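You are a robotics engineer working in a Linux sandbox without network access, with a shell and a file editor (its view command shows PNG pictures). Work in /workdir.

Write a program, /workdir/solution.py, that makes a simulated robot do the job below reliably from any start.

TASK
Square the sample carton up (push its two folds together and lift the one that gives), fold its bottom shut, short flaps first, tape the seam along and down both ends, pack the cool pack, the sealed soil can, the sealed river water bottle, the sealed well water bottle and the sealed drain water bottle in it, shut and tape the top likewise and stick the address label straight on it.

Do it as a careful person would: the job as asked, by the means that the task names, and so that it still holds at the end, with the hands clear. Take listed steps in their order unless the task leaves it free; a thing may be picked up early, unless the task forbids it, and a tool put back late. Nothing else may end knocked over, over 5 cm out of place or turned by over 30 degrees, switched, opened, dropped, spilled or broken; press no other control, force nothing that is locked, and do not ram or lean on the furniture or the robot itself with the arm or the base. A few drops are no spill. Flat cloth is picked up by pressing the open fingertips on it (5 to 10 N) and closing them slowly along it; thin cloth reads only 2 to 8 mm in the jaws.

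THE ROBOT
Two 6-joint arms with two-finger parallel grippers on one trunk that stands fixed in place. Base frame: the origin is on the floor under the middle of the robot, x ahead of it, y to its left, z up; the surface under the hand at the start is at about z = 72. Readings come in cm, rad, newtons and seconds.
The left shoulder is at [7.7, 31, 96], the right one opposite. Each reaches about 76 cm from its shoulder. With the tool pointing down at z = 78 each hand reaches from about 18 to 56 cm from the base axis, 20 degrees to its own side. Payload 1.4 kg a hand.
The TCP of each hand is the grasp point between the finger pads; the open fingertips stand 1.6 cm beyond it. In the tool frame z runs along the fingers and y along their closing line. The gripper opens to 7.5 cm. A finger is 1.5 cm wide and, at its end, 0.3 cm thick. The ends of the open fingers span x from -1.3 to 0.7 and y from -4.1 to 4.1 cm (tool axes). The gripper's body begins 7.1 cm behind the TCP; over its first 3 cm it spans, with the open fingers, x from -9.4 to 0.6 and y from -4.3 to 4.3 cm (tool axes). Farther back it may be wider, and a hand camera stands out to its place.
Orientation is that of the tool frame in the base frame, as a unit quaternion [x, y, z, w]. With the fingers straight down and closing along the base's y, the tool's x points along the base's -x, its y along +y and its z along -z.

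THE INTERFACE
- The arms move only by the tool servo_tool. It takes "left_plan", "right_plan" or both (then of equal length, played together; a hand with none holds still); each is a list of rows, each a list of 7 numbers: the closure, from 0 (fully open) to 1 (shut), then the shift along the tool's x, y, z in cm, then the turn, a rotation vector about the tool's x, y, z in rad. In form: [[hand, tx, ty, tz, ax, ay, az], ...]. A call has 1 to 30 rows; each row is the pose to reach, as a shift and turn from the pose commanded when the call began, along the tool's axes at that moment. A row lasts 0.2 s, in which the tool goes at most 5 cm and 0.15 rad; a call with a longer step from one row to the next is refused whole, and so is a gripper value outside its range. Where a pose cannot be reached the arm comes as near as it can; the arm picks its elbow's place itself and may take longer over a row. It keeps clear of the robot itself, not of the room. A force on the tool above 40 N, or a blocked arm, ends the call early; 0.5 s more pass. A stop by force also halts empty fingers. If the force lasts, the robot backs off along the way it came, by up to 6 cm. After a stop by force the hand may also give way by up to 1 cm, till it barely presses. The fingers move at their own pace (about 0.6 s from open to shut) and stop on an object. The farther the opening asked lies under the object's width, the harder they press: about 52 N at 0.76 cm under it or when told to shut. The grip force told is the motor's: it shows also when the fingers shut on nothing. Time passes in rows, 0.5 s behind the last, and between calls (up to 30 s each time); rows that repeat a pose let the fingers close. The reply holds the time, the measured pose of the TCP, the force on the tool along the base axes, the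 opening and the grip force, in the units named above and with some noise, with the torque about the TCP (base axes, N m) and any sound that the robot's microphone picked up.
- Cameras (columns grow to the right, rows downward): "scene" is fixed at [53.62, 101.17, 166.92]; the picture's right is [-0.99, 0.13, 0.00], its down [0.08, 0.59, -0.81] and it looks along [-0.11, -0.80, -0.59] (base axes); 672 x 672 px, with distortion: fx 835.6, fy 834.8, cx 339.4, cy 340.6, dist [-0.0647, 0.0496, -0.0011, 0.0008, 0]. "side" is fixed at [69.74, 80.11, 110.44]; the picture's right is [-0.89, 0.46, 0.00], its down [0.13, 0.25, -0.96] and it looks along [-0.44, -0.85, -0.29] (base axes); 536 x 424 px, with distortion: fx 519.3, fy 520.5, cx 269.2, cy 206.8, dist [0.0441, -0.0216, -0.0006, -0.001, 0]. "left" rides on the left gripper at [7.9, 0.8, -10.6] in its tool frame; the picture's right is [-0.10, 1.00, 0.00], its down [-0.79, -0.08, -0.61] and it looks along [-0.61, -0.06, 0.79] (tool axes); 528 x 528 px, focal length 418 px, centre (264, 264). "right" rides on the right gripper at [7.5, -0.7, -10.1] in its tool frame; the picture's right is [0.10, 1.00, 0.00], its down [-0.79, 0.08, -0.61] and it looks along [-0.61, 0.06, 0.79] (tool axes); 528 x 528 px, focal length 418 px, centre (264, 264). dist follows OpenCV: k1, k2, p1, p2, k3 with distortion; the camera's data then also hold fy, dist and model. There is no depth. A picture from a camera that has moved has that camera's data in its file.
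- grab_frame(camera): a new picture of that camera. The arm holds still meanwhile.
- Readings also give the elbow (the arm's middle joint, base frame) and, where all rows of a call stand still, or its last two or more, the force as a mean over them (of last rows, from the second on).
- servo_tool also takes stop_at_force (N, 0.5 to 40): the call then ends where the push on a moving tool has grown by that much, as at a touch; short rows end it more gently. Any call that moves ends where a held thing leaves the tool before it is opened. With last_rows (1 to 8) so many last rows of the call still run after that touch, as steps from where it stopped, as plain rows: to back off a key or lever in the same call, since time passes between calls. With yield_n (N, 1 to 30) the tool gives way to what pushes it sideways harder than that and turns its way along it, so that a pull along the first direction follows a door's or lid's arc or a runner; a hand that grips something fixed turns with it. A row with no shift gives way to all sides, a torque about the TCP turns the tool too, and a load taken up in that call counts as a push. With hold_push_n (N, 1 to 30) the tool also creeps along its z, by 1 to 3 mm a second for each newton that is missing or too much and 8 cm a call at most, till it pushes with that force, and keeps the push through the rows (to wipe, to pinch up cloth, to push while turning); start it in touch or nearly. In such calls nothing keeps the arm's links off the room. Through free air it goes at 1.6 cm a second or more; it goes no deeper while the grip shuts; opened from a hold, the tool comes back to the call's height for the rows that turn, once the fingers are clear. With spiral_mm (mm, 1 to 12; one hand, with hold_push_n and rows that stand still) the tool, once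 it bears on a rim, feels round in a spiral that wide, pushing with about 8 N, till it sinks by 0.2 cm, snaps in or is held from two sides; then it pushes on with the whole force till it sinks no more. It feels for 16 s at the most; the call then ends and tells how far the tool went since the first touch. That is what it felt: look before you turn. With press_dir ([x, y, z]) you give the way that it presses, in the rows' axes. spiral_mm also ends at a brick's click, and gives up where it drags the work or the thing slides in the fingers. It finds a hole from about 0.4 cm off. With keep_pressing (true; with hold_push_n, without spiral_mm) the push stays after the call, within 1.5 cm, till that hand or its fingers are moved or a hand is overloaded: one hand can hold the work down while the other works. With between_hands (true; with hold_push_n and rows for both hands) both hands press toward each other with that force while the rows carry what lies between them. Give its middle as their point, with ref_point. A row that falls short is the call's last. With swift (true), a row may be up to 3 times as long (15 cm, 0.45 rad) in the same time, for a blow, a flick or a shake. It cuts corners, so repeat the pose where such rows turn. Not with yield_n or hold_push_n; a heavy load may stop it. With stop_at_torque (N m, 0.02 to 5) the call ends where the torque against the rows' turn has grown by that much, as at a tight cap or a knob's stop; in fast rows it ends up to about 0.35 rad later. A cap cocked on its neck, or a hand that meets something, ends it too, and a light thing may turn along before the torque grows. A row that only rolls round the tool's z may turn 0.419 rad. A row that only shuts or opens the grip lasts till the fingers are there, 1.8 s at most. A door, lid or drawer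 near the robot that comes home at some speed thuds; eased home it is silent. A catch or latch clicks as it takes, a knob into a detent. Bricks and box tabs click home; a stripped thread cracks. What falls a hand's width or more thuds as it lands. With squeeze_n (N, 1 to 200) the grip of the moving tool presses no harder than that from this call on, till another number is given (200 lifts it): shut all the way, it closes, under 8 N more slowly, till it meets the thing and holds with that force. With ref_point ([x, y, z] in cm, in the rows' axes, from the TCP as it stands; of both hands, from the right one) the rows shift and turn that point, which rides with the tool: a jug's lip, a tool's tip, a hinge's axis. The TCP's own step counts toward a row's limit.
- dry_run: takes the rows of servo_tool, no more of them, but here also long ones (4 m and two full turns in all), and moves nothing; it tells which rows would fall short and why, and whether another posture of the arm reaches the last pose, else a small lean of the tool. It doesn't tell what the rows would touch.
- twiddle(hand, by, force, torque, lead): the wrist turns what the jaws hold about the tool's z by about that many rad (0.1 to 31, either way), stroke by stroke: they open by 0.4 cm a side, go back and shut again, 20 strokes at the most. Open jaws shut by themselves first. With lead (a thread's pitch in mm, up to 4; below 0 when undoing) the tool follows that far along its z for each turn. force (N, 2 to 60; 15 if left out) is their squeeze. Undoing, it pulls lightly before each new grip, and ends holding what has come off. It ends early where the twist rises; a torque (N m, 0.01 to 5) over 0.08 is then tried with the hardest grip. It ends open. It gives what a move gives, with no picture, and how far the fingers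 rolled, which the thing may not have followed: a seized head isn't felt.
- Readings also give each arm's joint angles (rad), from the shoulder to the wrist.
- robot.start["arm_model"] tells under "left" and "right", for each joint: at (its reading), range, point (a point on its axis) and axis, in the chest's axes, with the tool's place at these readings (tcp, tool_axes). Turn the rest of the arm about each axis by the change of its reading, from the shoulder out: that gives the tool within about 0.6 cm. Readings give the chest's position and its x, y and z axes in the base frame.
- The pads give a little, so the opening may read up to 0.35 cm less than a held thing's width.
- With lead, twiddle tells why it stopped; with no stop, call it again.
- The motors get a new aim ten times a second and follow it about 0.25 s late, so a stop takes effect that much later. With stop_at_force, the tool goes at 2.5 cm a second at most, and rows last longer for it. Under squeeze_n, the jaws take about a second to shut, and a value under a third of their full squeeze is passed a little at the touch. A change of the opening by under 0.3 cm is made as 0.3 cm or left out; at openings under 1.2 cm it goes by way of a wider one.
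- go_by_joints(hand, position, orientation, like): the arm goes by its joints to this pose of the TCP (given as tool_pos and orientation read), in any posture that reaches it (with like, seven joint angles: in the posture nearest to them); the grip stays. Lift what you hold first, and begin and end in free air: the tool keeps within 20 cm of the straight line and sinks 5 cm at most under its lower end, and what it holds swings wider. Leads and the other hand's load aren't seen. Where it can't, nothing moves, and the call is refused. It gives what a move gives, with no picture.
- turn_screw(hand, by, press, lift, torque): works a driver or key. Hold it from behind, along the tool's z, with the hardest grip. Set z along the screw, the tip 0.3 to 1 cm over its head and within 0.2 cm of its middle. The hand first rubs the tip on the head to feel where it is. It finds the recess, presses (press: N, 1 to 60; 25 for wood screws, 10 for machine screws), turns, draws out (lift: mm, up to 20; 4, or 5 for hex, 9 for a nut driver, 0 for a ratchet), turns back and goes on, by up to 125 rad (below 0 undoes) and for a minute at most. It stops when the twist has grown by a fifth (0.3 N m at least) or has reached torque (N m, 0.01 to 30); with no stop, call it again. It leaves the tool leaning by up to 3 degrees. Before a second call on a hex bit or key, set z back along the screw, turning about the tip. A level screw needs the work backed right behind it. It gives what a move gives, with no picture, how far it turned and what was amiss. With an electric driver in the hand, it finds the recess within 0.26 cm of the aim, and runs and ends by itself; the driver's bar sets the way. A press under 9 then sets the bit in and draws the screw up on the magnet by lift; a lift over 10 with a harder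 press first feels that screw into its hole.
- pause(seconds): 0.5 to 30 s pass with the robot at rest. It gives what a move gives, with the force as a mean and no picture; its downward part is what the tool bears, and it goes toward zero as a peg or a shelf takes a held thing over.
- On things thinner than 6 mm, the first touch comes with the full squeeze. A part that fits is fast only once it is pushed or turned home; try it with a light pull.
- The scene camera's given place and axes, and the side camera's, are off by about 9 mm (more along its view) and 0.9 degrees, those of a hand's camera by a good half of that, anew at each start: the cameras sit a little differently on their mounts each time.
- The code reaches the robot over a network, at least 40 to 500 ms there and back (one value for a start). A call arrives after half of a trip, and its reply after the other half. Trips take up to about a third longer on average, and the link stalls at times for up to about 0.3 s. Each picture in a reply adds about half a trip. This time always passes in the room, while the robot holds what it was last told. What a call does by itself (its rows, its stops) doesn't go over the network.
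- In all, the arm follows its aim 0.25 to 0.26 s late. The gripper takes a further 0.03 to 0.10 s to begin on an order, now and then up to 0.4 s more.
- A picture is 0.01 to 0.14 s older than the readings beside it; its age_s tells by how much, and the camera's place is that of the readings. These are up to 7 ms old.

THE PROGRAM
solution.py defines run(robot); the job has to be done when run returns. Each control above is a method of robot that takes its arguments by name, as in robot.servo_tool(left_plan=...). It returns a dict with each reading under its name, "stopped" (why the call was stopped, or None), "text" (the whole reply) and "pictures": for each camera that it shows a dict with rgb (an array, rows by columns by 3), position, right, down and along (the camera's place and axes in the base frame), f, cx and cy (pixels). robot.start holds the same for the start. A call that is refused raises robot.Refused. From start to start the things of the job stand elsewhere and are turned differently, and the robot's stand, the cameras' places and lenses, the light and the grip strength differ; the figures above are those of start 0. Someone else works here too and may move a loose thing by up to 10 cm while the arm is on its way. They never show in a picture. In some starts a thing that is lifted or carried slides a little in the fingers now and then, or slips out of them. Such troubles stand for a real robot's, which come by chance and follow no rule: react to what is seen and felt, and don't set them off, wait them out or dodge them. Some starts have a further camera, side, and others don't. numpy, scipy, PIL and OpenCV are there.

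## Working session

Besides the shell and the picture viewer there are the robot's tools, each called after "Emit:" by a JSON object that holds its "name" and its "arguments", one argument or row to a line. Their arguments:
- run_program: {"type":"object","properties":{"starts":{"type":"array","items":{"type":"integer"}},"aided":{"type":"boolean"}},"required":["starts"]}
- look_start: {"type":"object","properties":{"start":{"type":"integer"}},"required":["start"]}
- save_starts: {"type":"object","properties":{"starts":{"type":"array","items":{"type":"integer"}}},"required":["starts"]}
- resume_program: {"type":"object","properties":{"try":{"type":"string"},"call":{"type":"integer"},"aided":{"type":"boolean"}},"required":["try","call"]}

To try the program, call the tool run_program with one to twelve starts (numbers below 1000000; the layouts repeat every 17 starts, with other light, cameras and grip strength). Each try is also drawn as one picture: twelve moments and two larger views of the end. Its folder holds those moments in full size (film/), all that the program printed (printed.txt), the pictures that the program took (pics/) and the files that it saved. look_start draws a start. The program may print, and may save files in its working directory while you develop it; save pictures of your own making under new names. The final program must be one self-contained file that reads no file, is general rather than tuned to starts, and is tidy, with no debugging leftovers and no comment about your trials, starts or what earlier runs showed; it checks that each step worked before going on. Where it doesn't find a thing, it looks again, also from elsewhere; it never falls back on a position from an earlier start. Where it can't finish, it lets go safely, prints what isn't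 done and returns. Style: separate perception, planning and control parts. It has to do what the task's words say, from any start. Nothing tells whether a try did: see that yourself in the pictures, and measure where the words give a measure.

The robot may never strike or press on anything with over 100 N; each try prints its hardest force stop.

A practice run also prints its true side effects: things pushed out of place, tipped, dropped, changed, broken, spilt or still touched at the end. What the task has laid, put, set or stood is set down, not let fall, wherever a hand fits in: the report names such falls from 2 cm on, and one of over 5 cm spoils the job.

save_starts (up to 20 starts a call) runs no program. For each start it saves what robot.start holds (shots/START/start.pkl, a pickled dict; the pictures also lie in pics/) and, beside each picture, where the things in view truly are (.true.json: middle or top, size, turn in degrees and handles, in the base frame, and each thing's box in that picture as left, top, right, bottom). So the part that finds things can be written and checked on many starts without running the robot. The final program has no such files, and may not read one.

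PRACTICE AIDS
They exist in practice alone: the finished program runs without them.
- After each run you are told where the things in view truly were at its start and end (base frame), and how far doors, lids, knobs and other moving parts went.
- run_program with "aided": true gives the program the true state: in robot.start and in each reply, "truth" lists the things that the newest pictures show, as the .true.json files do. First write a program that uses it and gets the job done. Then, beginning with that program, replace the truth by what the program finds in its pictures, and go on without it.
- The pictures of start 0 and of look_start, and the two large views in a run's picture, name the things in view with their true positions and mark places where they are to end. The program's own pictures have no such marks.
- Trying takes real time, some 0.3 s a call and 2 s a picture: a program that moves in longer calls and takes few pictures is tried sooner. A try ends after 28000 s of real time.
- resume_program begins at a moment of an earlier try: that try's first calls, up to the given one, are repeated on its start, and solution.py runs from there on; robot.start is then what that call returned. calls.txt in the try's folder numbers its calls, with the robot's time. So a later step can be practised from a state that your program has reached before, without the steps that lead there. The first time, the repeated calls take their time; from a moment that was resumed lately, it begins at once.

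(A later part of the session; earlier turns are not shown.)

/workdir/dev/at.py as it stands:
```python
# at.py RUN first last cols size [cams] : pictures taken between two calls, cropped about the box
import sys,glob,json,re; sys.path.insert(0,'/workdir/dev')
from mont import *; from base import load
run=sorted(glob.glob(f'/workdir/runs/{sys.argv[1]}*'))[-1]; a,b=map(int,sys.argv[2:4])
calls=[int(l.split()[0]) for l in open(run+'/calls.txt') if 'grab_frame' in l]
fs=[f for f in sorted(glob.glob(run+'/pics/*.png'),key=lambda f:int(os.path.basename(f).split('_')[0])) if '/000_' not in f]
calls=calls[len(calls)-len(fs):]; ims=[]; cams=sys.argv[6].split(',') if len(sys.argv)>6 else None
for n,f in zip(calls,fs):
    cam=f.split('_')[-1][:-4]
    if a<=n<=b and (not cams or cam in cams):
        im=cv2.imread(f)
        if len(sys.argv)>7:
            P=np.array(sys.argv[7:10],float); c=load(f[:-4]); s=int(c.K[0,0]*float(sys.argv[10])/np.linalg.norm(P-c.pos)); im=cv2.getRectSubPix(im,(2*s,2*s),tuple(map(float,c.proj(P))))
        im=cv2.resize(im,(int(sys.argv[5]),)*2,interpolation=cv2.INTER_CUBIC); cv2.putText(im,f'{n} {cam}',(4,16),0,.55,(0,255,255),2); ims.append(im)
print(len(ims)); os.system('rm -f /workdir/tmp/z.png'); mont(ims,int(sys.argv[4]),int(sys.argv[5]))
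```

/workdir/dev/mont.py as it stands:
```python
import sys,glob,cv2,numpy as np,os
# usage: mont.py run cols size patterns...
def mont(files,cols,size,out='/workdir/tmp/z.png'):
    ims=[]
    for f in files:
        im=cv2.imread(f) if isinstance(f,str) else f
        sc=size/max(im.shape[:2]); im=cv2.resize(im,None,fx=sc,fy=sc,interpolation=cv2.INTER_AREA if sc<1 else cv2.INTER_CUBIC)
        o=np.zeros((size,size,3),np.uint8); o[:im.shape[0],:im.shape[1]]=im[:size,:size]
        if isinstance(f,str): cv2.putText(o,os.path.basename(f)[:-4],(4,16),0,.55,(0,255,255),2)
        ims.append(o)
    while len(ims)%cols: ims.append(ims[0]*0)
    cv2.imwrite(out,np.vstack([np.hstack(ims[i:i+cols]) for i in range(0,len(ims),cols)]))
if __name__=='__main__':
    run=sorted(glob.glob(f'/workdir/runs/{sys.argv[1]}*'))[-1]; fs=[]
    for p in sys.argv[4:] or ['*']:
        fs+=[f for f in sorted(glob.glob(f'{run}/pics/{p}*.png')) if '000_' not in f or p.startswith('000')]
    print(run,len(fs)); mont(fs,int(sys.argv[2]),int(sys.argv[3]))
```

```bash
cd /workdir; grep -n "^HALF_LENGTH\|^END_U\|^FLAP\|^HEIGHT\|^WALL\|^TABLE_Z\|^BOX" src/*.py; python3 dev/at.py 136_start66 300 312 3 500 scene,left,right; for r in 69 57 55 65 67; do grep -h -A1 "lay_on_side:324[58]" runs/136_start$r/log.txt | cut -c1-150 | head -8; echo; done
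```

```text
src/a_geometry.py:25:TABLE_Z = 72.0
src/b_things.py:182:HALF_LENGTH, HALF_WIDTH, BOARD = 11.7, 8.18, 0.36                   # of the walls' middle planes
src/b_things.py:183:FLAP, LONG_HINGE, SHORT_HINGE = 8.05, 5.07, 4.7                     # hinges: from the walls' middle
src/f_motions.py:275:END_U = HALF_LENGTH + BOARD / 2
4
#348 lay_on_side:3245 L 30,-5,84 e-0.1,0.0,-0.1 a0 g0.0 F2,-4,0 | R 41,-27,84 e-0.1,0.1,-0.2 a0 g0.0 F-2,4,0 
   T [31.8, -18.2, 85.2] yaw -61 tilt 90 |
#349 lay_on_side:3248 L 33,-4,90 e0.1,0.0,-0.1 a0 g0.0 F2,-4,0 | R 45,-25,90 e-0.0,0.0,0.1 a0 g0.0 F-2,4,0 
   T [38.7, -14.7, 93.4] yaw -62 tilt 155 |
#350 lay_on_side:3248 L 35,-3,85 e0.0,0.0,0.1 a0 g0.0 F3,-4,0 | R 47,-24,85 e0.0,0.1,0.0 a0 g0.0 F-3,4,0 
   T [42.3, -13.1, 88.6] yaw -61 tilt 180 |

#309 lay_on_side:3245 L 31,-11,84 e0.0,-0.1,-0.1 a1 g0.0 F3,-4,0 | R 45,-31,84 e0.0,0.0,-0.0 a1 g0.0 F-3,4,0 
#310 lay_on_side:3248 L 34,-9,90 e0.2,-0.2,-0.1 a0 g0.0 F3,-4,0 | R 48,-29,90 e0.2,-0.1,0.3 a1 g0.0 F-3,4,0 
   T [40.4, -19.3, 93.5] yaw -56 tilt 163 |
#311 lay_on_side:3248 L 37,-7,85 e0.0,-0.0,0.0 a1 g0.0 F3,-4,0 | R 49,-28,85 e0.1,0.1,0.2 a1 g0.0 F-3,4,0 
   T [42.9, -17.2, 89.0] yaw -61 tilt 177 |

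#330 lay_on_side:3245 L 32,-9,84 e0.3,0.1,0.1 a1 g0.0 F3,-4,0 | R 47,-29,84 e-0.1,0.2,-0.1 a0 g0.0 F-3,4,0 
#331 lay_on_side:3248 L 36,-7,90 e0.2,0.1,-0.1 a1 g0.0 F3,-4,0 | R 50,-26,90 e-0.1,0.2,0.6 a1 g0.0 F-3,4,0 
   T [43.0, -17.4, 93.8] yaw -54 tilt 160 |
#332 lay_on_side:3248 L 39,-5,85 e0.2,0.1,0.3 a1 g0.0 F3,-4,0 | R 51,-26,85 e-0.1,0.1,0.0 a0 g0.0 F-3,4,0 
   T [46.6, -15.7, 89.1] yaw -62 tilt 176 |

#400 lay_on_side:3245 L 31,-7,84 e-0.1,0.0,-0.1 a0 g0.0 F3,-4,0 | R 47,-25,84 e0.0,0.1,-0.3 a0 g0.0 F-3,4,0 
#401 lay_on_side:3248 L 34,-4,90 e0.0,0.1,-0.2 a0 g0.0 F3,-4,0 | R 50,-22,90 e-0.0,0.1,0.2 a1 g0.0 F-3,4,0 
   T [43.9, -12.0, 93.2] yaw -48 tilt 178 |
#402 lay_on_side:3248 L 39,-5,85 e-0.0,0.1,0.1 a0 g0.0 F3,-4,0 | R 51,-26,85 e0.0,0.0,-0.1 a1 g0.0 F-3,4,0 
   T [47.0, -14.2, 88.7] yaw -59 tilt 179 |

#350 lay_on_side:3245 L 27,-14,84 e0.2,-0.0,0.2 a0 g0.0 F3,-4,0 | R 42,-34,84 e-0.1,0.4,0.0 a0 g0.0 F-3,4,0 
#351 lay_on_side:3248 L 31,-12,90 e0.2,-0.1,-0.1 a1 g0.0 F3,-4,0 | R 45,-32,90 e-0.2,0.3,-0.0 a0 g0.0 F-3,4,0 
   T [38.5, -21.4, 93.4] yaw -53 tilt 166 |
#352 lay_on_side:3248 L 33,-9,85 e0.4,-0.0,0.4 a1 g0.0 F3,-4,0 | R 45,-30,85 e-0.2,0.4,0.1 a1 g0.0 F-3,4,0 
   T [40.4, -18.4, 89.2] yaw -60 tilt 178 |
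```

View /workdir/tmp/z.png

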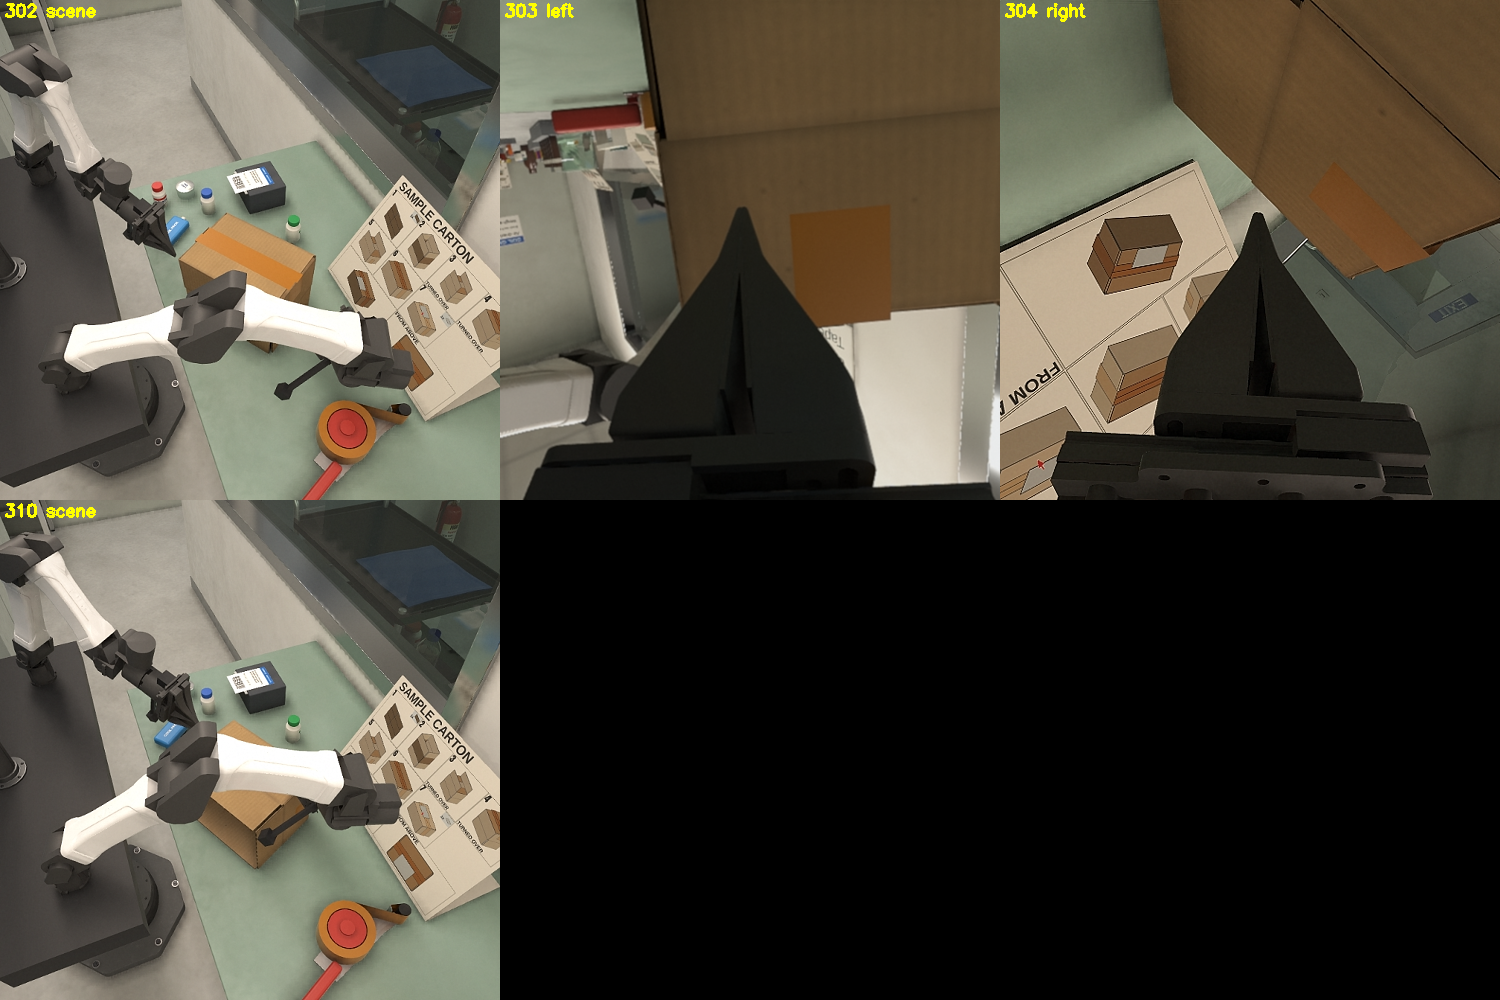

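```bash
cd /workdir; cat src/j_worker.py
```

```text
# =====================================================================================================
# The job
# =====================================================================================================

OVERVIEWS = {LEFT: [((35, 42, 124), (45, 42)), ((42, 25, 124), (58, 18)), ((36, 14, 124), (38, -2))],
             RIGHT: [((20, -60, 117), (12, -54)), ((38, -38, 124), (45, -40)), ((34, -18, 122), (32, -18))]}


class Worker:
    """The robot with its senses and its map of the table: travelling, looking and finding."""

    def __init__(self, robot):
        self.hands = Hands(robot)
        self.eyes = Eyes(self.hands)
        self.world = World()
        self.arms = self.hands.arms
        self.work = None                        # where the box is worked on
        self.zone = NO_SPHERES                  # the space that is to be kept free for that
        self.last_seen = self.world.flat        # the carton, as the cameras last showed it
        self.scores = {}

    # ---- travelling

    def travel(self, hand, goal, gap=None, without=()):
        """Take a hand round all obstacles to a target or a posture."""
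        hands, arm, exact = self.hands, self.arms[hand], isinstance(goal, Target)
        if exact:
            goal, gap = goal if hands.loads[hand].weight else arm.within_reach(goal), goal.gap
            goal, leeway = arm.solve(goal.pos, goal.rot)
            if leeway < -0.06:
                raise Setback('a pose is out of reach')
        now = hands.targets[hand]
        gap = now.gap if gap is None else gap
        solids, other, widest = self.world.solids(*without), hands.spheres(OTHER[hand]), max(gap, hands.gap(hand))
        route = plan_route(arm, arm.solve(now.pos, now.rot)[0], goal,
                           lambda q: room_left(arm, q, widest, solids, other=other, held=hands.loads[hand].spheres))
        hands.follow(hand, route, gap, 0.6 if hands.loads[hand].weight else 1.0)
        if not exact:
            hands.anchor(hand)
        if exact:
            hands.settle(hand)

    def park(self, *hands):
        for hand in hands:
            if np.abs(self.hands.joints(hand) - PARKED).max() > 0.1:
                self.travel(hand, PARKED)

    def approach(self, **targets):
        """Bring hands to their targets; an arm that stands in the way is parked first."""
        for hand, target in targets.items():
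            arm = self.arms[hand]
            there = arm.spheres(arm.solve(target.pos, target.rot)[0], target.gap)
            if separation(there, WIDE_RADII, *self.hands.spheres(OTHER[hand])) < (8 if hand in list(targets)[:1] else 1):
                self.park(OTHER[hand])
            self.travel(hand, target)

    def withdraw(self, hand):
        """Open a pinch and draw the hand back from whatever it touches; a load is only lifted clear."""
        hands, arm, loaded = self.hands, self.arms[hand], self.hands.loads[hand].weight
        if not loaded:
            with suppress(Stopped):
                hands.grip(hand, min(FULL_GAP, max(hands.targets[hand].gap, hands.gap(hand) + 1.6)))
        solids = self.world.solids(*[self.world.gun] * (loaded > 1), *self.world.items * (loaded > 0))
        for back, up in ((0 if loaded else 4.5, 0), (0, 6), (0, 6), (0, 6)):
            if room_left(arm, hands.joints(hand), hands.gap(hand), solids, held=hands.loads[hand].spheres) > 2.5:
                return
            goal = hands.targets[hand].backed(back).raised(up)
            if ease(arm, goal.pos[None], goal.rot[None], goal.gap, [], other=hands.spheres(OTHER[hand]))[0] > -1:
                with suppress(Setback):
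                    hands.move(1.0, **{hand: goal})

    # ---- looking

    def overview(self, hand, eye, spot):
        """The easiest posture that puts a hand's camera at `eye`, looking at a spot on the table."""
        arm, (offset, tilt) = self.arms[hand], self.eyes.mount(hand)
        line = np.array([*spot, TABLE_Z]) - eye
        rot = aim(bearing(line), np.degrees(np.arcsin(-unit(line)[2])), np.arange(0, 360, 10)) @ spin(0, -0.1) @ tilt.T
        pos = eye - rot @ offset
        q = arm.solve(pos, rot)[0]
        return q[(np.minimum(ease(arm, pos, rot, FULL_GAP, []), 4) - 0.3 * np.abs(q[:, 5])).argmax()]

    def look_at(self, hand, points, distances=(25, 38), without=(), unlike=()):
        """A picture from a viewpoint that shows as many of the points as may be, away from earlier ones."""
        arm, points = self.arms[hand], np.atleast_2d(points)
        q, seen, eyes = sample_views(arm, self.eyes.mount(hand), points.mean(0, keepdims=True), distances,
                                     self.world.solids(), self.hands.spheres(OTHER[hand]), 1500)
        if not len(q):
            return None
        x, y, _ = np.moveaxis(image_points(arm, self.eyes.mount(hand), q, points), -1, 0)
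        seen = (np.abs(x) < 0.6) & (y > -0.6) & (y < np.where(np.abs(x) < 0.2, 0.3, -0.1))
        seen &= in_sight(eyes, points, self.world.solids(*without))
        score = (4 * seen.mean(1) + unit(eyes - points.mean(0))[:, 2]
                 - norm((q - self.hands.joints(hand)) * JOINT_SWEEP) / 80)
        for picture in unlike:
            score -= np.maximum(0, 1 - norm(eyes - picture.pos) / 20)
        self.travel(hand, q[score.argmax()], FULL_GAP)
        return self.eyes.take(hand)

    # ---- the first survey

    def survey(self):
        """Calibrate arms and cameras, and map the table."""
        world, pictures = self.world, []
        for views in zip(OVERVIEWS[LEFT], OVERVIEWS[RIGHT]):
            for hand, view in zip(HANDS, views):
                self.hands.follow(hand, [self.hands.joints(hand), self.overview(hand, *view)], FULL_GAP)
                pictures.append(self.eyes.take(hand))
        pictures.append(self.eyes.take('scene'))
        singles = [Survey([picture], (40, 0), 65) for picture in pictures]
        for bottle in world.bottles:
            bottle.place = consensus(bottle, singles)
        world.carton.place = Survey(pictures, (35, -5), 65).search(world.carton, np.arange(-195, -14, 6))[0]
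        landmarks = [thing for thing in (world.carton, *world.bottles) if thing.place is not None]
        sightings = self.sight_all(landmarks, pictures)
        calibrate(self.eyes, pictures, sightings)
        self.map_table(pictures)
        spots = np.vstack([world.carton.place.world(cuboid(FLAT_ENDS, (-FLAT_SIDE, FLAT_SIDE), (2,)))]
                          + [bottle.place.at(0, 0, 8.5) for bottle in world.bottles if bottle.place is not None])
        for hand in HANDS:
            self.park(OTHER[hand])
            for posture in calibration_views(self.arms[hand], self.eyes.mount(hand), spots, world.solids(),
                                             self.hands.spheres(OTHER[hand]), 6):
                self.travel(hand, posture)
                pictures.append(self.eyes.take(hand))
                sightings += self.sight_all(landmarks, pictures[-1:])
        self.park(RIGHT)
        pictures.append(self.eyes.take('scene'))
        self.residual = calibrate(self.eyes, pictures, sightings + self.sight_all(landmarks, pictures[-1:]))
        for hand in HANDS:
            self.hands.adopt(hand)
        for hand in (RIGHT, LEFT, None):
            doubtful = self.map_table(pictures)
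            if not doubtful:
                return
            for thing in doubtful if hand else ():
                picture = self.look_at(hand, self.outline_points(thing), (30, 45), (thing,), pictures)
                pictures += [picture] if picture else []
                self.park(hand)
        raise Setback(f'the {doubtful[0].name} is not to be seen')

    @staticmethod
    def sight_all(things, pictures):
        sightings = [(thing, picture, sight(thing, picture)) for thing in things for picture in pictures]
        return [sighting for sighting in sightings if sighting[2] is not None]

    def map_table(self, pictures):
        """Find the table and all things on it. Returns those that don't show clearly."""
        world, survey = self.world, Survey(pictures, (35, -5), 90)
        world.table = find_table(survey)
        facing = world.table.place.yaw - 90
        cells = np.dstack([survey.points, np.full(survey.points.shape[:2], TABLE_Z)])
        allowed = world.table.inset(cells) > 0
        turns = {world.leaflet: facing + np.arange(-12, 13, 4), world.carton: facing + np.arange(-90, 90, 5)}
        doubtful = []
        for thing in [world.leaflet, world.carton, world.feeder, world.gun, *world.bottles, *world.items[:2]]:
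            place, score = survey.search(thing, turns.get(thing), allowed)
            thing.place, quality = measure(thing, place, pictures)
            self.scores[thing.name] = score, quality
            doubtful += [thing] * (not is_clear(score, quality))
            for solid in thing.solids():
                allowed &= solid.distance(cells) > (5 if thing is world.gun else 0)
            if thing is world.gun:
                allowed &= ~under_beam(cells)
        return doubtful

    # ---- finding things again

    def search_near(self, thing, pictures, reach=15, turns=36):
        """Where the pictures show a thing that may have been shifted a little, and how clearly."""
        world, survey = self.world, Survey(pictures, thing.place.origin, reach + thing.radius)
        cells = np.dstack([survey.points, np.full(survey.points.shape[:2], TABLE_Z)])
        allowed = norm(cells - thing.place.origin) < reach
        allowed &= clearance(cells[..., None, :] + Z / 2, 0.0, world.solids(thing, world.carton, *world.items)) > 0
        return survey.search(thing, thing.place.yaw + np.arange(-turns, turns + 1, 4) if thing.period else None, allowed)

    def outline_points(self, thing):
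        corners = np.vstack([solid.centre + (CORNERS * solid.half) @ solid.rot.T for solid in thing.solids()])
        return corners[corners[:, 2] > min(TABLE_Z + 0.6, corners[:, 2].max()) - 0.1] + Z

    def views_of(self, thing, distances, hands=HANDS):
        """More and more pictures of a thing: yields all that were taken so far."""
        pictures = [self.eyes.take('scene')]
        for hand in sorted(hands, key=lambda hand: norm(self.arms[hand].base - thing.place.origin)) * 2:
            picture = self.look_at(hand, self.outline_points(thing), distances, (thing,), pictures)
            if picture:
                pictures.append(picture)
                yield pictures

    def find(self, thing, hands=HANDS):
        """Measure a thing anew; from more viewpoints, and further round, as long as it doesn't show clearly."""
        for pictures in self.views_of(thing, (20 + thing.radius / 2, 32 + thing.radius / 2), hands):
            for reach, turns in ((15, 36), (24, 180)):
                fits = []
                for form in thing.forms():
                    place, score = self.search_near(form, pictures, reach, turns if form is thing else 180)
                    fits.append((score, *measure(form, place, pictures), form))
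                score, place, quality, form = max(fits, key=lambda fit: fit[0] + fit[2])
                self.scores[thing.name] = score, quality
                if is_clear(score, quality):
                    vars(thing).update(vars(form), place=place)
                    return
        raise Setback(f'the {thing.name} is not to be seen')

    def check_things(self):
        """A glance from the scene camera, to follow whatever has been moved."""
        world, pictures = self.world, [self.eyes.take('scene')]
        for thing in world.loose():
            points = thing.place.world(thing.pattern[0][0])
            shown = in_sight(pictures[0].pos[None], points, world.solids(thing))[0] & (pictures[0].classes_at(points) != HIDDEN)
            if shown.mean() > 0.8 and self.search_near(thing, pictures, 2, 4)[1] < 0.3:
                place, score = self.search_near(thing, pictures)
                if score > 0.5:
                    thing.place = place
                with suppress(Setback):
                    self.find(thing)

    def confirm(self, thing, *hands):
        """From where the hands wait: make sure that a thing is still in its place, and measure it once more."""
        pictures = [self.eyes.take(name) for name in ('scene', *hands)]
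        (_, anywhere), (_, here) = self.search_near(thing, pictures, 12, 20), self.search_near(thing, pictures, 2, 4)
        self.scores[thing.name] = anywhere, here
        if anywhere > max(here + 0.15, 0.3):
            raise Setback(f'the {thing.name} is not where it was')
        return measure(thing, thing.place, pictures, 0.7)[0]

    def find_box(self, shear=6, flaps=10, hands=HANDS, or_else=()):
        """Measure the opened carton anew; its shear and its flaps may have changed by about so much."""
        world = self.world
        for pictures in self.views_of(world.carton, (36, 50), hands):
            box, quality = locate_box([world.carton, *or_else], pictures, [3, 3, 8, shear] + [flaps] * 4)
            self.scores['box'] = quality, len(pictures)
            if quality > 0.55:
                world.carton, self.last_seen = box, box.at()
                return box
        raise Setback('the carton is not to be seen as expected')

    def find_carton(self):
        """Find the carton after a setback: it may be as it was last seen, as it was to be, or in between."""
        world = self.world
        guesses = [Box(state.place, 4, lying=True) if state is world.flat else state
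                   for state in (world.carton, self.last_seen)]
        world.carton, *others = guesses + [box.at(shear=40) for box in guesses if box.shear < 10]
        if max(box.angles[FAR_SIDE] for box in guesses) > 60:
            others += world.carton.sprung()
        box = self.find_box(15 if world.carton.on_flaps else 2, 3 if world.carton.lying else 15, or_else=others)
        if box.lying and box.shear < 9:
            world.carton = self.last_seen = world.flat
            world.flat.place = box.place
            self.find(world.flat)

    def confirm_box(self, *hands, flaps=0):
        """From where the hands wait: make sure that the carton is still in its place."""
        box = self.world.carton
        seen, _ = locate_box([box], [self.eyes.take(name) for name in ('scene', *hands)], [3, 3, 6, 0] + [flaps] * 4)
        self.scores['box'] = seen.numbers - box.numbers
        if seen.place.distance(box.place) > 1.8 or abs(seen.place.yaw - box.place.yaw) > 7:
            raise Setback('the carton is not where it was')
        return seen
```

```bash
cd /workdir; sed -n '180,276p' src/b_things.py; grep -n "^def \|^class \|    def " src/d_perception.py
```

```text
HALF_LENGTH, HALF_WIDTH, BOARD = 11.7, 8.18, 0.36                   # of the walls' middle planes
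FLAP, LONG_HINGE, SHORT_HINGE = 8.05, 5.07, 4.7                     # hinges: from the walls' middle
FLAT_ENDS, FLAT_SIDE = (-11.55, 27.6), LONG_HINGE + FLAP


def make_flat_carton():
    """The flat carton, placed by its lower long wall: folds at u = FLAT_ENDS, bottom flaps along -v."""
    inner = (FLAT_ENDS[0] + 1.5, FLAT_ENDS[1] - 1.5), (1.5 - FLAT_SIDE, FLAT_SIDE - 1.5)
    outer = (FLAT_ENDS[0] - 1.5, FLAT_ENDS[1] + 1.5), (-1.5 - FLAT_SIDE, FLAT_SIDE + 1.5)
    pattern = [(border(*inner, 1.0, 4.0), {CARD}), (border(*outer, 0.5, 4.0), SEEN - {CARD})]
    pieces = [cuboid(FLAT_ENDS, (-LONG_HINGE, LONG_HINGE), (0, 0.7)),
              cuboid((-11.3, 11.3), (-FLAT_SIDE, FLAT_SIDE), (0, 0.36)),
              cuboid((4.7, 27.3), (-FLAT_SIDE, FLAT_SIDE), (0.9, 1.25)),
              cuboid((-11.3, 27.3), (-12.75, 12.75), (0.4, 0.8))]
    blocks = [(FLAT_ENDS, (-FLAT_SIDE, FLAT_SIDE), (0, 1.3), 0)]
    return Thing('carton', pattern, [(pieces, {CARD}, {TABLE, PLAIN, PALE})], blocks, 360)


RIGHT_END, FAR_SIDE, LEFT_END, NEAR_SIDE = SIDES = (0, 90, 180, 270)        # the walls, by the way they face


def panel(middle, along, normal, rise, low, high):
    """A sheet of board that reaches `along` to both sides and from low to high in the direction `rise`."""
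    return Solid(middle + (low + high) / 2 * rise, [norm(along), BOARD / 2, (high - low) / 2],
                 np.array([unit(along), normal, rise]).T)


class Box:
    """The opened carton. It lies on a long wall, stands on its lower flaps or stands on its shut bottom."""

    name = 'carton'

    def __init__(self, place, shear, lying=False, on_flaps=True):
        self.place, self.shear, self.lying, self.on_flaps = place, shear, lying, on_flaps
        self.angles = dict.fromkeys(SIDES, 0.0)                     # of the upper flaps; 90 is shut

    @property
    def middle(self):
        """The height of the walls' middle."""
        return FLAT_SIDE if self.on_flaps else LONG_HINGE + BOARD / 2

    @property
    def top(self):
        """The height of the upper face when it is shut."""
        return self.middle + LONG_HINGE + BOARD / 2

    @property
    def numbers(self):
        return np.array([*self.place.numbers, self.shear, *self.angles.values()])

    def like(self, numbers):
        box = Box(Place(*numbers[:3]), numbers[3], self.lying, self.on_flaps)
        box.angles = dict(zip(SIDES, numbers[4:]))
        return box

    def at(self, place=None, shear=None, angles=None):
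        return self.like([*(place or self.place).numbers, shear or self.shear, *(angles or self.angles.values())])

    def sprung(self):
        """The shut box as it would be if one long flap or both had sprung up again."""
        return [self.at(angles=[87, far, 87, near]) for far, near in ((32, 90), (90, 38), (44, 44))]

    def upright(self):
        return Box(self.place, self.shear, on_flaps=False)

    def panels(self):
        """The walls, with the lower flaps, and the upper flaps."""
        a, b, panels = HALF_LENGTH * X, HALF_WIDTH * heading(self.shear), []
        for side, middle, along in zip(SIDES, (a, b, -a, -b), (b, -a, -b, a)):
            hinge, out, angle = LONG_HINGE if side % 180 else SHORT_HINGE, np.cross(unit(along), Z), self.angles[side]
            panels += [panel(middle, along, out, Z, -hinge - (FLAP if self.on_flaps else BOARD / 2), hinge),
                       panel(middle + hinge * Z, along - 0.35 * unit(along), cos(angle) * out + sin(angle) * Z,
                             cos(angle) * Z - sin(angle) * out, 0, FLAP)]
        if not self.on_flaps:
            panels.append(panel(-LONG_HINGE * Z, a, Z, Y, -HALF_WIDTH, HALF_WIDTH))
        rot = self.place.rot @ spin(0, math.pi / 2 * self.lying)
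        centre = self.place.origin + (rot @ b + BOARD / 2 * Z if self.lying else self.middle * Z)
        return [Solid(centre + rot @ solid.centre, solid.half, rot @ solid.rot) for solid in panels]

    def pieces(self):
        return [solid.centre + (CORNERS * solid.half) @ solid.rot.T for solid in self.panels()]

    def solids(self):
        corners = self.place.local(np.vstack(self.pieces()))
        return [Solid.on(self.place, *np.c_[corners.min(0), corners.max(0)])]

    def on_flap(self, side, angle, radius, along=0.0, proud=0.0):
        """A point on an upper flap at this angle, and the way that folds the flap further."""
        out = heading(self.place.yaw + side)
        half, hinge = (HALF_WIDTH, LONG_HINGE) if side % 180 else (HALF_LENGTH, SHORT_HINGE)
        push = -cos(angle) * out - sin(angle) * Z
        return (self.place.at(0, 0, self.middle + hinge) + half * out + along * np.cross(Z, out)
                + radius * (cos(angle) * Z - sin(angle) * out) - proud * push), push


5:def log_colours(rgb):
11:def grey_colour(colours, in_hand):
18:def table_colour(colours, grey):
25:def classify(colours):
40:def camera_pose(data):
45:class Picture:
48:    def __init__(self, name, data, colours, posture):
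57:    def depth(self, points):
60:    def project(self, points):
69:    def sample(self, pixels, layer=None):
76:    def classes_at(self, points):
79:    def hide(self, centres, radii, only=SEEN):
88:def among(classes, wanted):
95:class Eyes:
98:    def __init__(self, hands):
110:    def mount(self, name):
115:    def aim_cameras(self, pictures):
127:    def take(self, name):
144:    def hide_robot(self, picture):
155:def under_beam(points):
160:class Survey:
165:    def __init__(self, pictures, middle, reach):
170:    def votes(self, height, wanted):
180:    def search(self, thing, yaws=None, allowed=None):
206:class Edges:
211:    def __init__(self, picture, pieces, inside, outside, reach):
223:        def window(mask, shift):
237:    def trace(self, pieces):
264:    def points(self, vertices):
268:    def errors(self, vertices):
273:def tempered(errors, scale):
278:def fit_outlines(shape, start, spread, pictures, reaches=(1.2, 0.6, 0.4)):
290:        def errors(trial):
302:def placed_outlines(thing, numbers):
307:def measure(thing, place, pictures, spread=1.0):
314:def is_clear(score, quality):
319:def silhouette(picture, pieces, scale):
328:def climb(score, moves):
344:def roofed(box, pictures):
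353:def locate_box(guesses, pictures, spread, scale=3):
363:    def area(guess, steps):
368:    def fit(guess):
379:def find_table(survey):
398:def finger_ends(pictures):
409:def sight(thing, picture):
420:def consensus(thing, surveys):
430:def calibrate(eyes, pictures, sightings):
445:    def adopt(steps):
453:    def errors(steps):
```

```bash
cd /workdir; sed -n '1,45p;204,378p' src/d_perception.py; grep -n "TABLE, \|^SEEN\|^CARD\|ORANGE" src/b_things.py | head
```

```text
# =====================================================================================================
# Perception
# =====================================================================================================

def log_colours(rgb):
    """Per pixel: log of red over green, of blue over green, and of green."""
    logs = np.log(cv2.GaussianBlur(rgb.astype(np.float32), (0, 0), 0.8) + 4)
    return np.stack([logs[..., 0] - logs[..., 1], logs[..., 2] - logs[..., 1], logs[..., 1]], -1)


def grey_colour(colours, in_hand):
    """The colour that grey has for a camera: that of its hand's dark fingers, or of the room."""
    light = colours[..., 2]
    low, high = np.percentile(light, (12, 24) if in_hand else (20, 95))
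    return np.median(colours[(light >= low) & (light <= high)], 0) * [1, 1, 0]


def table_colour(colours, grey):
    """The colour of the green table top in this picture, or None if little of it shows."""
    red, blue, light = np.moveaxis(colours - grey, -1, 0)
    green = (np.abs(red + blue + 0.25) < 0.16) & (np.abs(red - blue + 0.05) < 0.3) & (light > 4.3)
    return np.median(colours[green], 0) if green.sum() > 8000 else None


def classify(colours):
    """Classes of pixels, from colours taken relative to the table's."""
    red, blue, light = np.moveaxis(colours, -1, 0)
    violet = blue + 0.45 * red
    rules = [(RED, (red > 0.5) & (blue > -0.2)),
             (GREEN, (red < -0.24) & (blue < -0.12)),
             (BLUE, (blue > 0.36) & (violet > 0.34) & (red < 0.05)),
             (AZURE, (blue > 0.24) & (red < -0.17)),
             (CARD, (0.79 * red - 0.61 * blue > 0.23) & (blue < -0.1) & (light > -1.3)),
             (TABLE, (red + blue < 0.085) & (np.abs(red - blue) < 0.22) & (light > -0.9)),
             (DARK, light < -0.55),
             (PALE, light > 0.05)]
    return np.select([rule for _, rule in rules], [kind for kind, _ in rules], PLAIN).astype(np.uint8)


def camera_pose(data):
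    left, _, right = np.linalg.svd(np.array([data['right'], data['down'], data['along']], float).T)
    return np.array(data['position'], float), left @ right


class Picture:
# ---- measuring by outline

class Edges:
    """Points on a model's outline, each matched to an edge in a picture."""

    SPACING = 5

    def __init__(self, picture, pieces, inside, outside, reach):
        """pieces: convex sets of points, base frame; reach: how far (cm) to look for the edges."""
        self.picture = picture
        vertices = np.vstack(pieces)
        self.ends, self.shares, self.normals = self.trace(pieces)
        self.expected = len(self.shares)
        pixels = picture.project(self.points(vertices))
        span = int(np.clip(reach * picture.focal[0] / max(picture.depth(vertices.mean(0)), 8), 3, 90))
        steps = np.arange(-span - 6, span + 4)
        classes = picture.sample(pixels[:, None] + steps[:, None] * self.normals[:, None])
        within, beyond = among(classes, inside), among(classes, outside)

        def window(mask, shift):
            return mask[:, 6 + shift:7 + shift + 2 * span]

        found = (window(beyond, 0) & window(beyond, 1) & window(beyond, 2) & ~window(beyond, -1)
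                 & (sum(window(within, -k).astype(int) for k in range(1, 7)) >= 3))
        gaps = sum((~window(within, -k)).astype(int) for k in (1, 2))
        nearest = np.where(found, np.abs(steps[6:-3] - 0.5), 1e3).argmin(1)
        rows = np.arange(len(nearest))
        good = found[rows, nearest]
        offsets = steps[6:-3][nearest] - 0.5 - 0.5 * gaps[rows, nearest]
        self.visible = int((classes[:, span + 2:span + 11] != HIDDEN).all(1).sum())
        self.pixels = (pixels + offsets[:, None] * self.normals)[good]
        self.ends, self.shares, self.normals = self.ends[good], self.shares[good], self.normals[good]

    def trace(self, pieces):
        """Sample the outline of the pieces: vertex pairs, shares between them, outward normals."""
        cover = np.zeros(self.picture.classes.shape, np.uint8)
        ends, shares, normals, pixels, first = [], [], [], [], 0
        for piece in pieces:
            if self.picture.depth(piece).min() > 2:
                flat = self.picture.project(piece)
                hull = cv2.convexHull(flat.astype(np.float32), returnPoints=False)[:, 0]
                cv2.fillConvexPoly(cover, np.rint(flat[hull] * 8).astype(np.int32), 1, shift=3)
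                walked = np.r_[0, np.cumsum(norm(flat[np.roll(hull, -1)] - flat[hull]))]
                marks = (np.arange(max(12, int(walked[-1] / self.SPACING))) + 0.5)
                side, share = np.divmod(np.interp(marks * walked[-1] / len(marks), walked, range(len(walked))), 1)
                a, b = hull[side.astype(int) % len(hull)], np.roll(hull, -1)[side.astype(int) % len(hull)]
                along = unit(flat[b] - flat[a] + 1e-9)
                ends.append(first + np.c_[a, b])
                shares.append(share)
                normals.append(np.c_[along[:, 1], -along[:, 0]])
                pixels.append(flat[a] + share[:, None] * (flat[b] - flat[a]))
            first += len(piece)
        if not ends:
            return np.zeros((0, 2), int), np.zeros(0), np.zeros((0, 2))
        ends, shares, normals, pixels = (np.concatenate(part) for part in (ends, shares, normals, pixels))
        x, y = np.rint(pixels + 2 * normals).astype(int).T
        free = (x >= 0) & (x < cover.shape[1]) & (y >= 0) & (y < cover.shape[0])
        free[free] = cover[y[free], x[free]] == 0
        return ends[free], shares[free], normals[free]

    def points(self, vertices):
        a, b = vertices[self.ends[:, 0]], vertices[self.ends[:, 1]]
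        return a + self.shares[:, None] * (b - a)

    def errors(self, vertices):
        """How far (pixels) the model's outline lies off the matched edges."""
        return ((self.picture.project(self.points(vertices)) - self.pixels) * self.normals).sum(-1)


def tempered(errors, scale):
    """Errors, reshaped so that the large ones count for little in a sum of squares."""
    return np.sign(errors) * scale * np.sqrt(np.log1p((errors / scale) ** 2))


def fit_outlines(shape, start, spread, pictures, reaches=(1.2, 0.6, 0.4)):
    """Fit a model to the edges in the pictures.

    shape(numbers) gives the outlines as a Thing has them, in the base frame; `spread` tells how far
    each number may lie off `start`. Returns the numbers and the share of the outline that fits.
    """
    start, spread = np.array(start, float), np.array(spread, float)
    steps, quality = np.zeros(len(start)), 0.0
    for reach in reaches:
        matches = [[Edges(picture, *outline, reach) for picture in pictures]
                   for outline in shape(start + steps * spread)]

        def errors(trial):
            outlines = shape(start + trial * spread)
            return np.concatenate([edges.errors(np.vstack(outline[0])) for outline, row in zip(outlines, matches)
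                                   for edges in row])

        steps = least_squares(lambda trial: np.r_[tempered(errors(trial), max(1.5, 3 * reach)), 2 * trial], steps,
                              max_nfev=12).x
        visible = sum(edges.visible for row in matches for edges in row)
        quality = (np.abs(errors(steps)) < 3).sum() / max(visible, 10)
    return start + steps * spread, quality


def placed_outlines(thing, numbers):
    place = Place(*numbers)
    return [([place.world(piece) for piece in pieces], *classes) for pieces, *classes in thing.outlines]


def measure(thing, place, pictures, spread=1.0):
    """Refine a thing's place by its outline."""
    numbers, quality = fit_outlines(lambda trial: placed_outlines(thing, trial), place.numbers,
                                    [spread, spread, 6 * spread if thing.period else 1e-3], pictures)
    return Place(*numbers), quality


def is_clear(score, quality):
    """Whether a thing's pattern and outline fit well enough to act on."""
    return score > 0.45 and score + quality > 0.85 or score > 0.3 and quality > 0.85


def silhouette(picture, pieces, scale):
    cover = np.zeros(np.array(picture.classes.shape) // scale, np.uint8)
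    for flat, depths in zip(picture.project(pieces), picture.depth(pieces)):
        if depths.min() > 2:
            hull = cv2.convexHull(np.rint((flat + 0.5) * 8 / scale - 4).astype(np.int32))
            cv2.fillConvexPoly(cover, hull, 1, shift=3)
    return cover


def climb(score, moves):
    """The sum of whole and part moves that gives the best score, and that score."""
    steps = np.zeros(moves.shape[1])
    best = score(steps)
    for size in (1, 0.5, 0.25, 0.12):
        for _ in range(8):
            before = best
            for move in np.vstack([moves, -moves]) * size:
                trial = score(steps + move)
                if trial > best:
                    best, steps = trial, steps + move
            if best == before:
                break
    return steps, best


def roofed(box, pictures):
    """From -1 to 1: whether a lying box's upper wall shows lit, rather than the shaded inside of an open box."""
    along, up, _ = 2 * HALF_WIDTH * heading(box.shear)
    points = box.place.moved(along).world(patch((-8, 8), (-4, 4), up + BOARD, 1.0))
    lit = np.concatenate([picture.sample(picture.project(points), picture.lit)[picture.classes_at(points) == CARD]
                          for picture in pictures])
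    return (2.0 * lit - 1).sum() / max(50, len(lit))


def locate_box(guesses, pictures, spread, scale=3):
    """The box whose silhouette and outline fit the pictures, and the share of the outline that does.

    spread: how far each of a guess's numbers may be off.
    """
    spread, middle = np.array(spread, float), guesses[0].place.at(0, 0, 10)
    votes = [np.select([picture.classes == CARD, among(picture.classes, {DARK, HIDDEN})], [1.0, 0.0], -1.0)
             * (scale * max(10, picture.depth(middle)) / picture.focal[0]) ** 2 for picture in pictures]
    votes = [cv2.resize(vote, tuple(np.array(vote.shape[::-1]) // scale), interpolation=cv2.INTER_AREA) for vote in votes]

    def area(guess, steps):
        pieces = np.array(guess.like(guess.numbers + steps * spread).pieces())
        return sum((vote * silhouette(picture, pieces, scale)).sum()
                   for picture, vote in zip(pictures, votes)) - 2 * steps @ steps

    def fit(guess):
        steps, score = climb(partial(area, guess), np.eye(len(spread))[spread > 0])
        found = guess.like(guess.numbers + steps * spread)
        return score + (80 * roofed(found, pictures) if found.lying else 0), found

    _, box = max(map(fit, guesses), key=lambda pair: pair[0])
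    numbers, quality = fit_outlines(lambda trial: [(box.like(trial).pieces(), {CARD}, SEEN - {CARD, DARK})],
                                    box.numbers, spread / 2, pictures)
    return box.like(numbers), quality


6:PLAIN, TABLE, CARD, RED, GREEN, BLUE, AZURE, DARK, PALE, HIDDEN = range(10)
7:SEEN, DULL = frozenset(range(HIDDEN)), frozenset((PLAIN, DARK))
172:               (np.vstack([ring(*ROLLER[:2], (2.6,), 4.0)[[0, 6, 7]], ring(*ROLL[:2], (7.0,), 4.0)[1:4]]), {TABLE, PALE})]
176:                ([drum(*ROLLER[:2], ROLLER_RADIUS, (0.4, 5.4))], DULL, {TABLE, PALE})]
197:    return Thing('carton', pattern, [(pieces, {CARD}, {TABLE, PLAIN, PALE})], blocks, 360)
```

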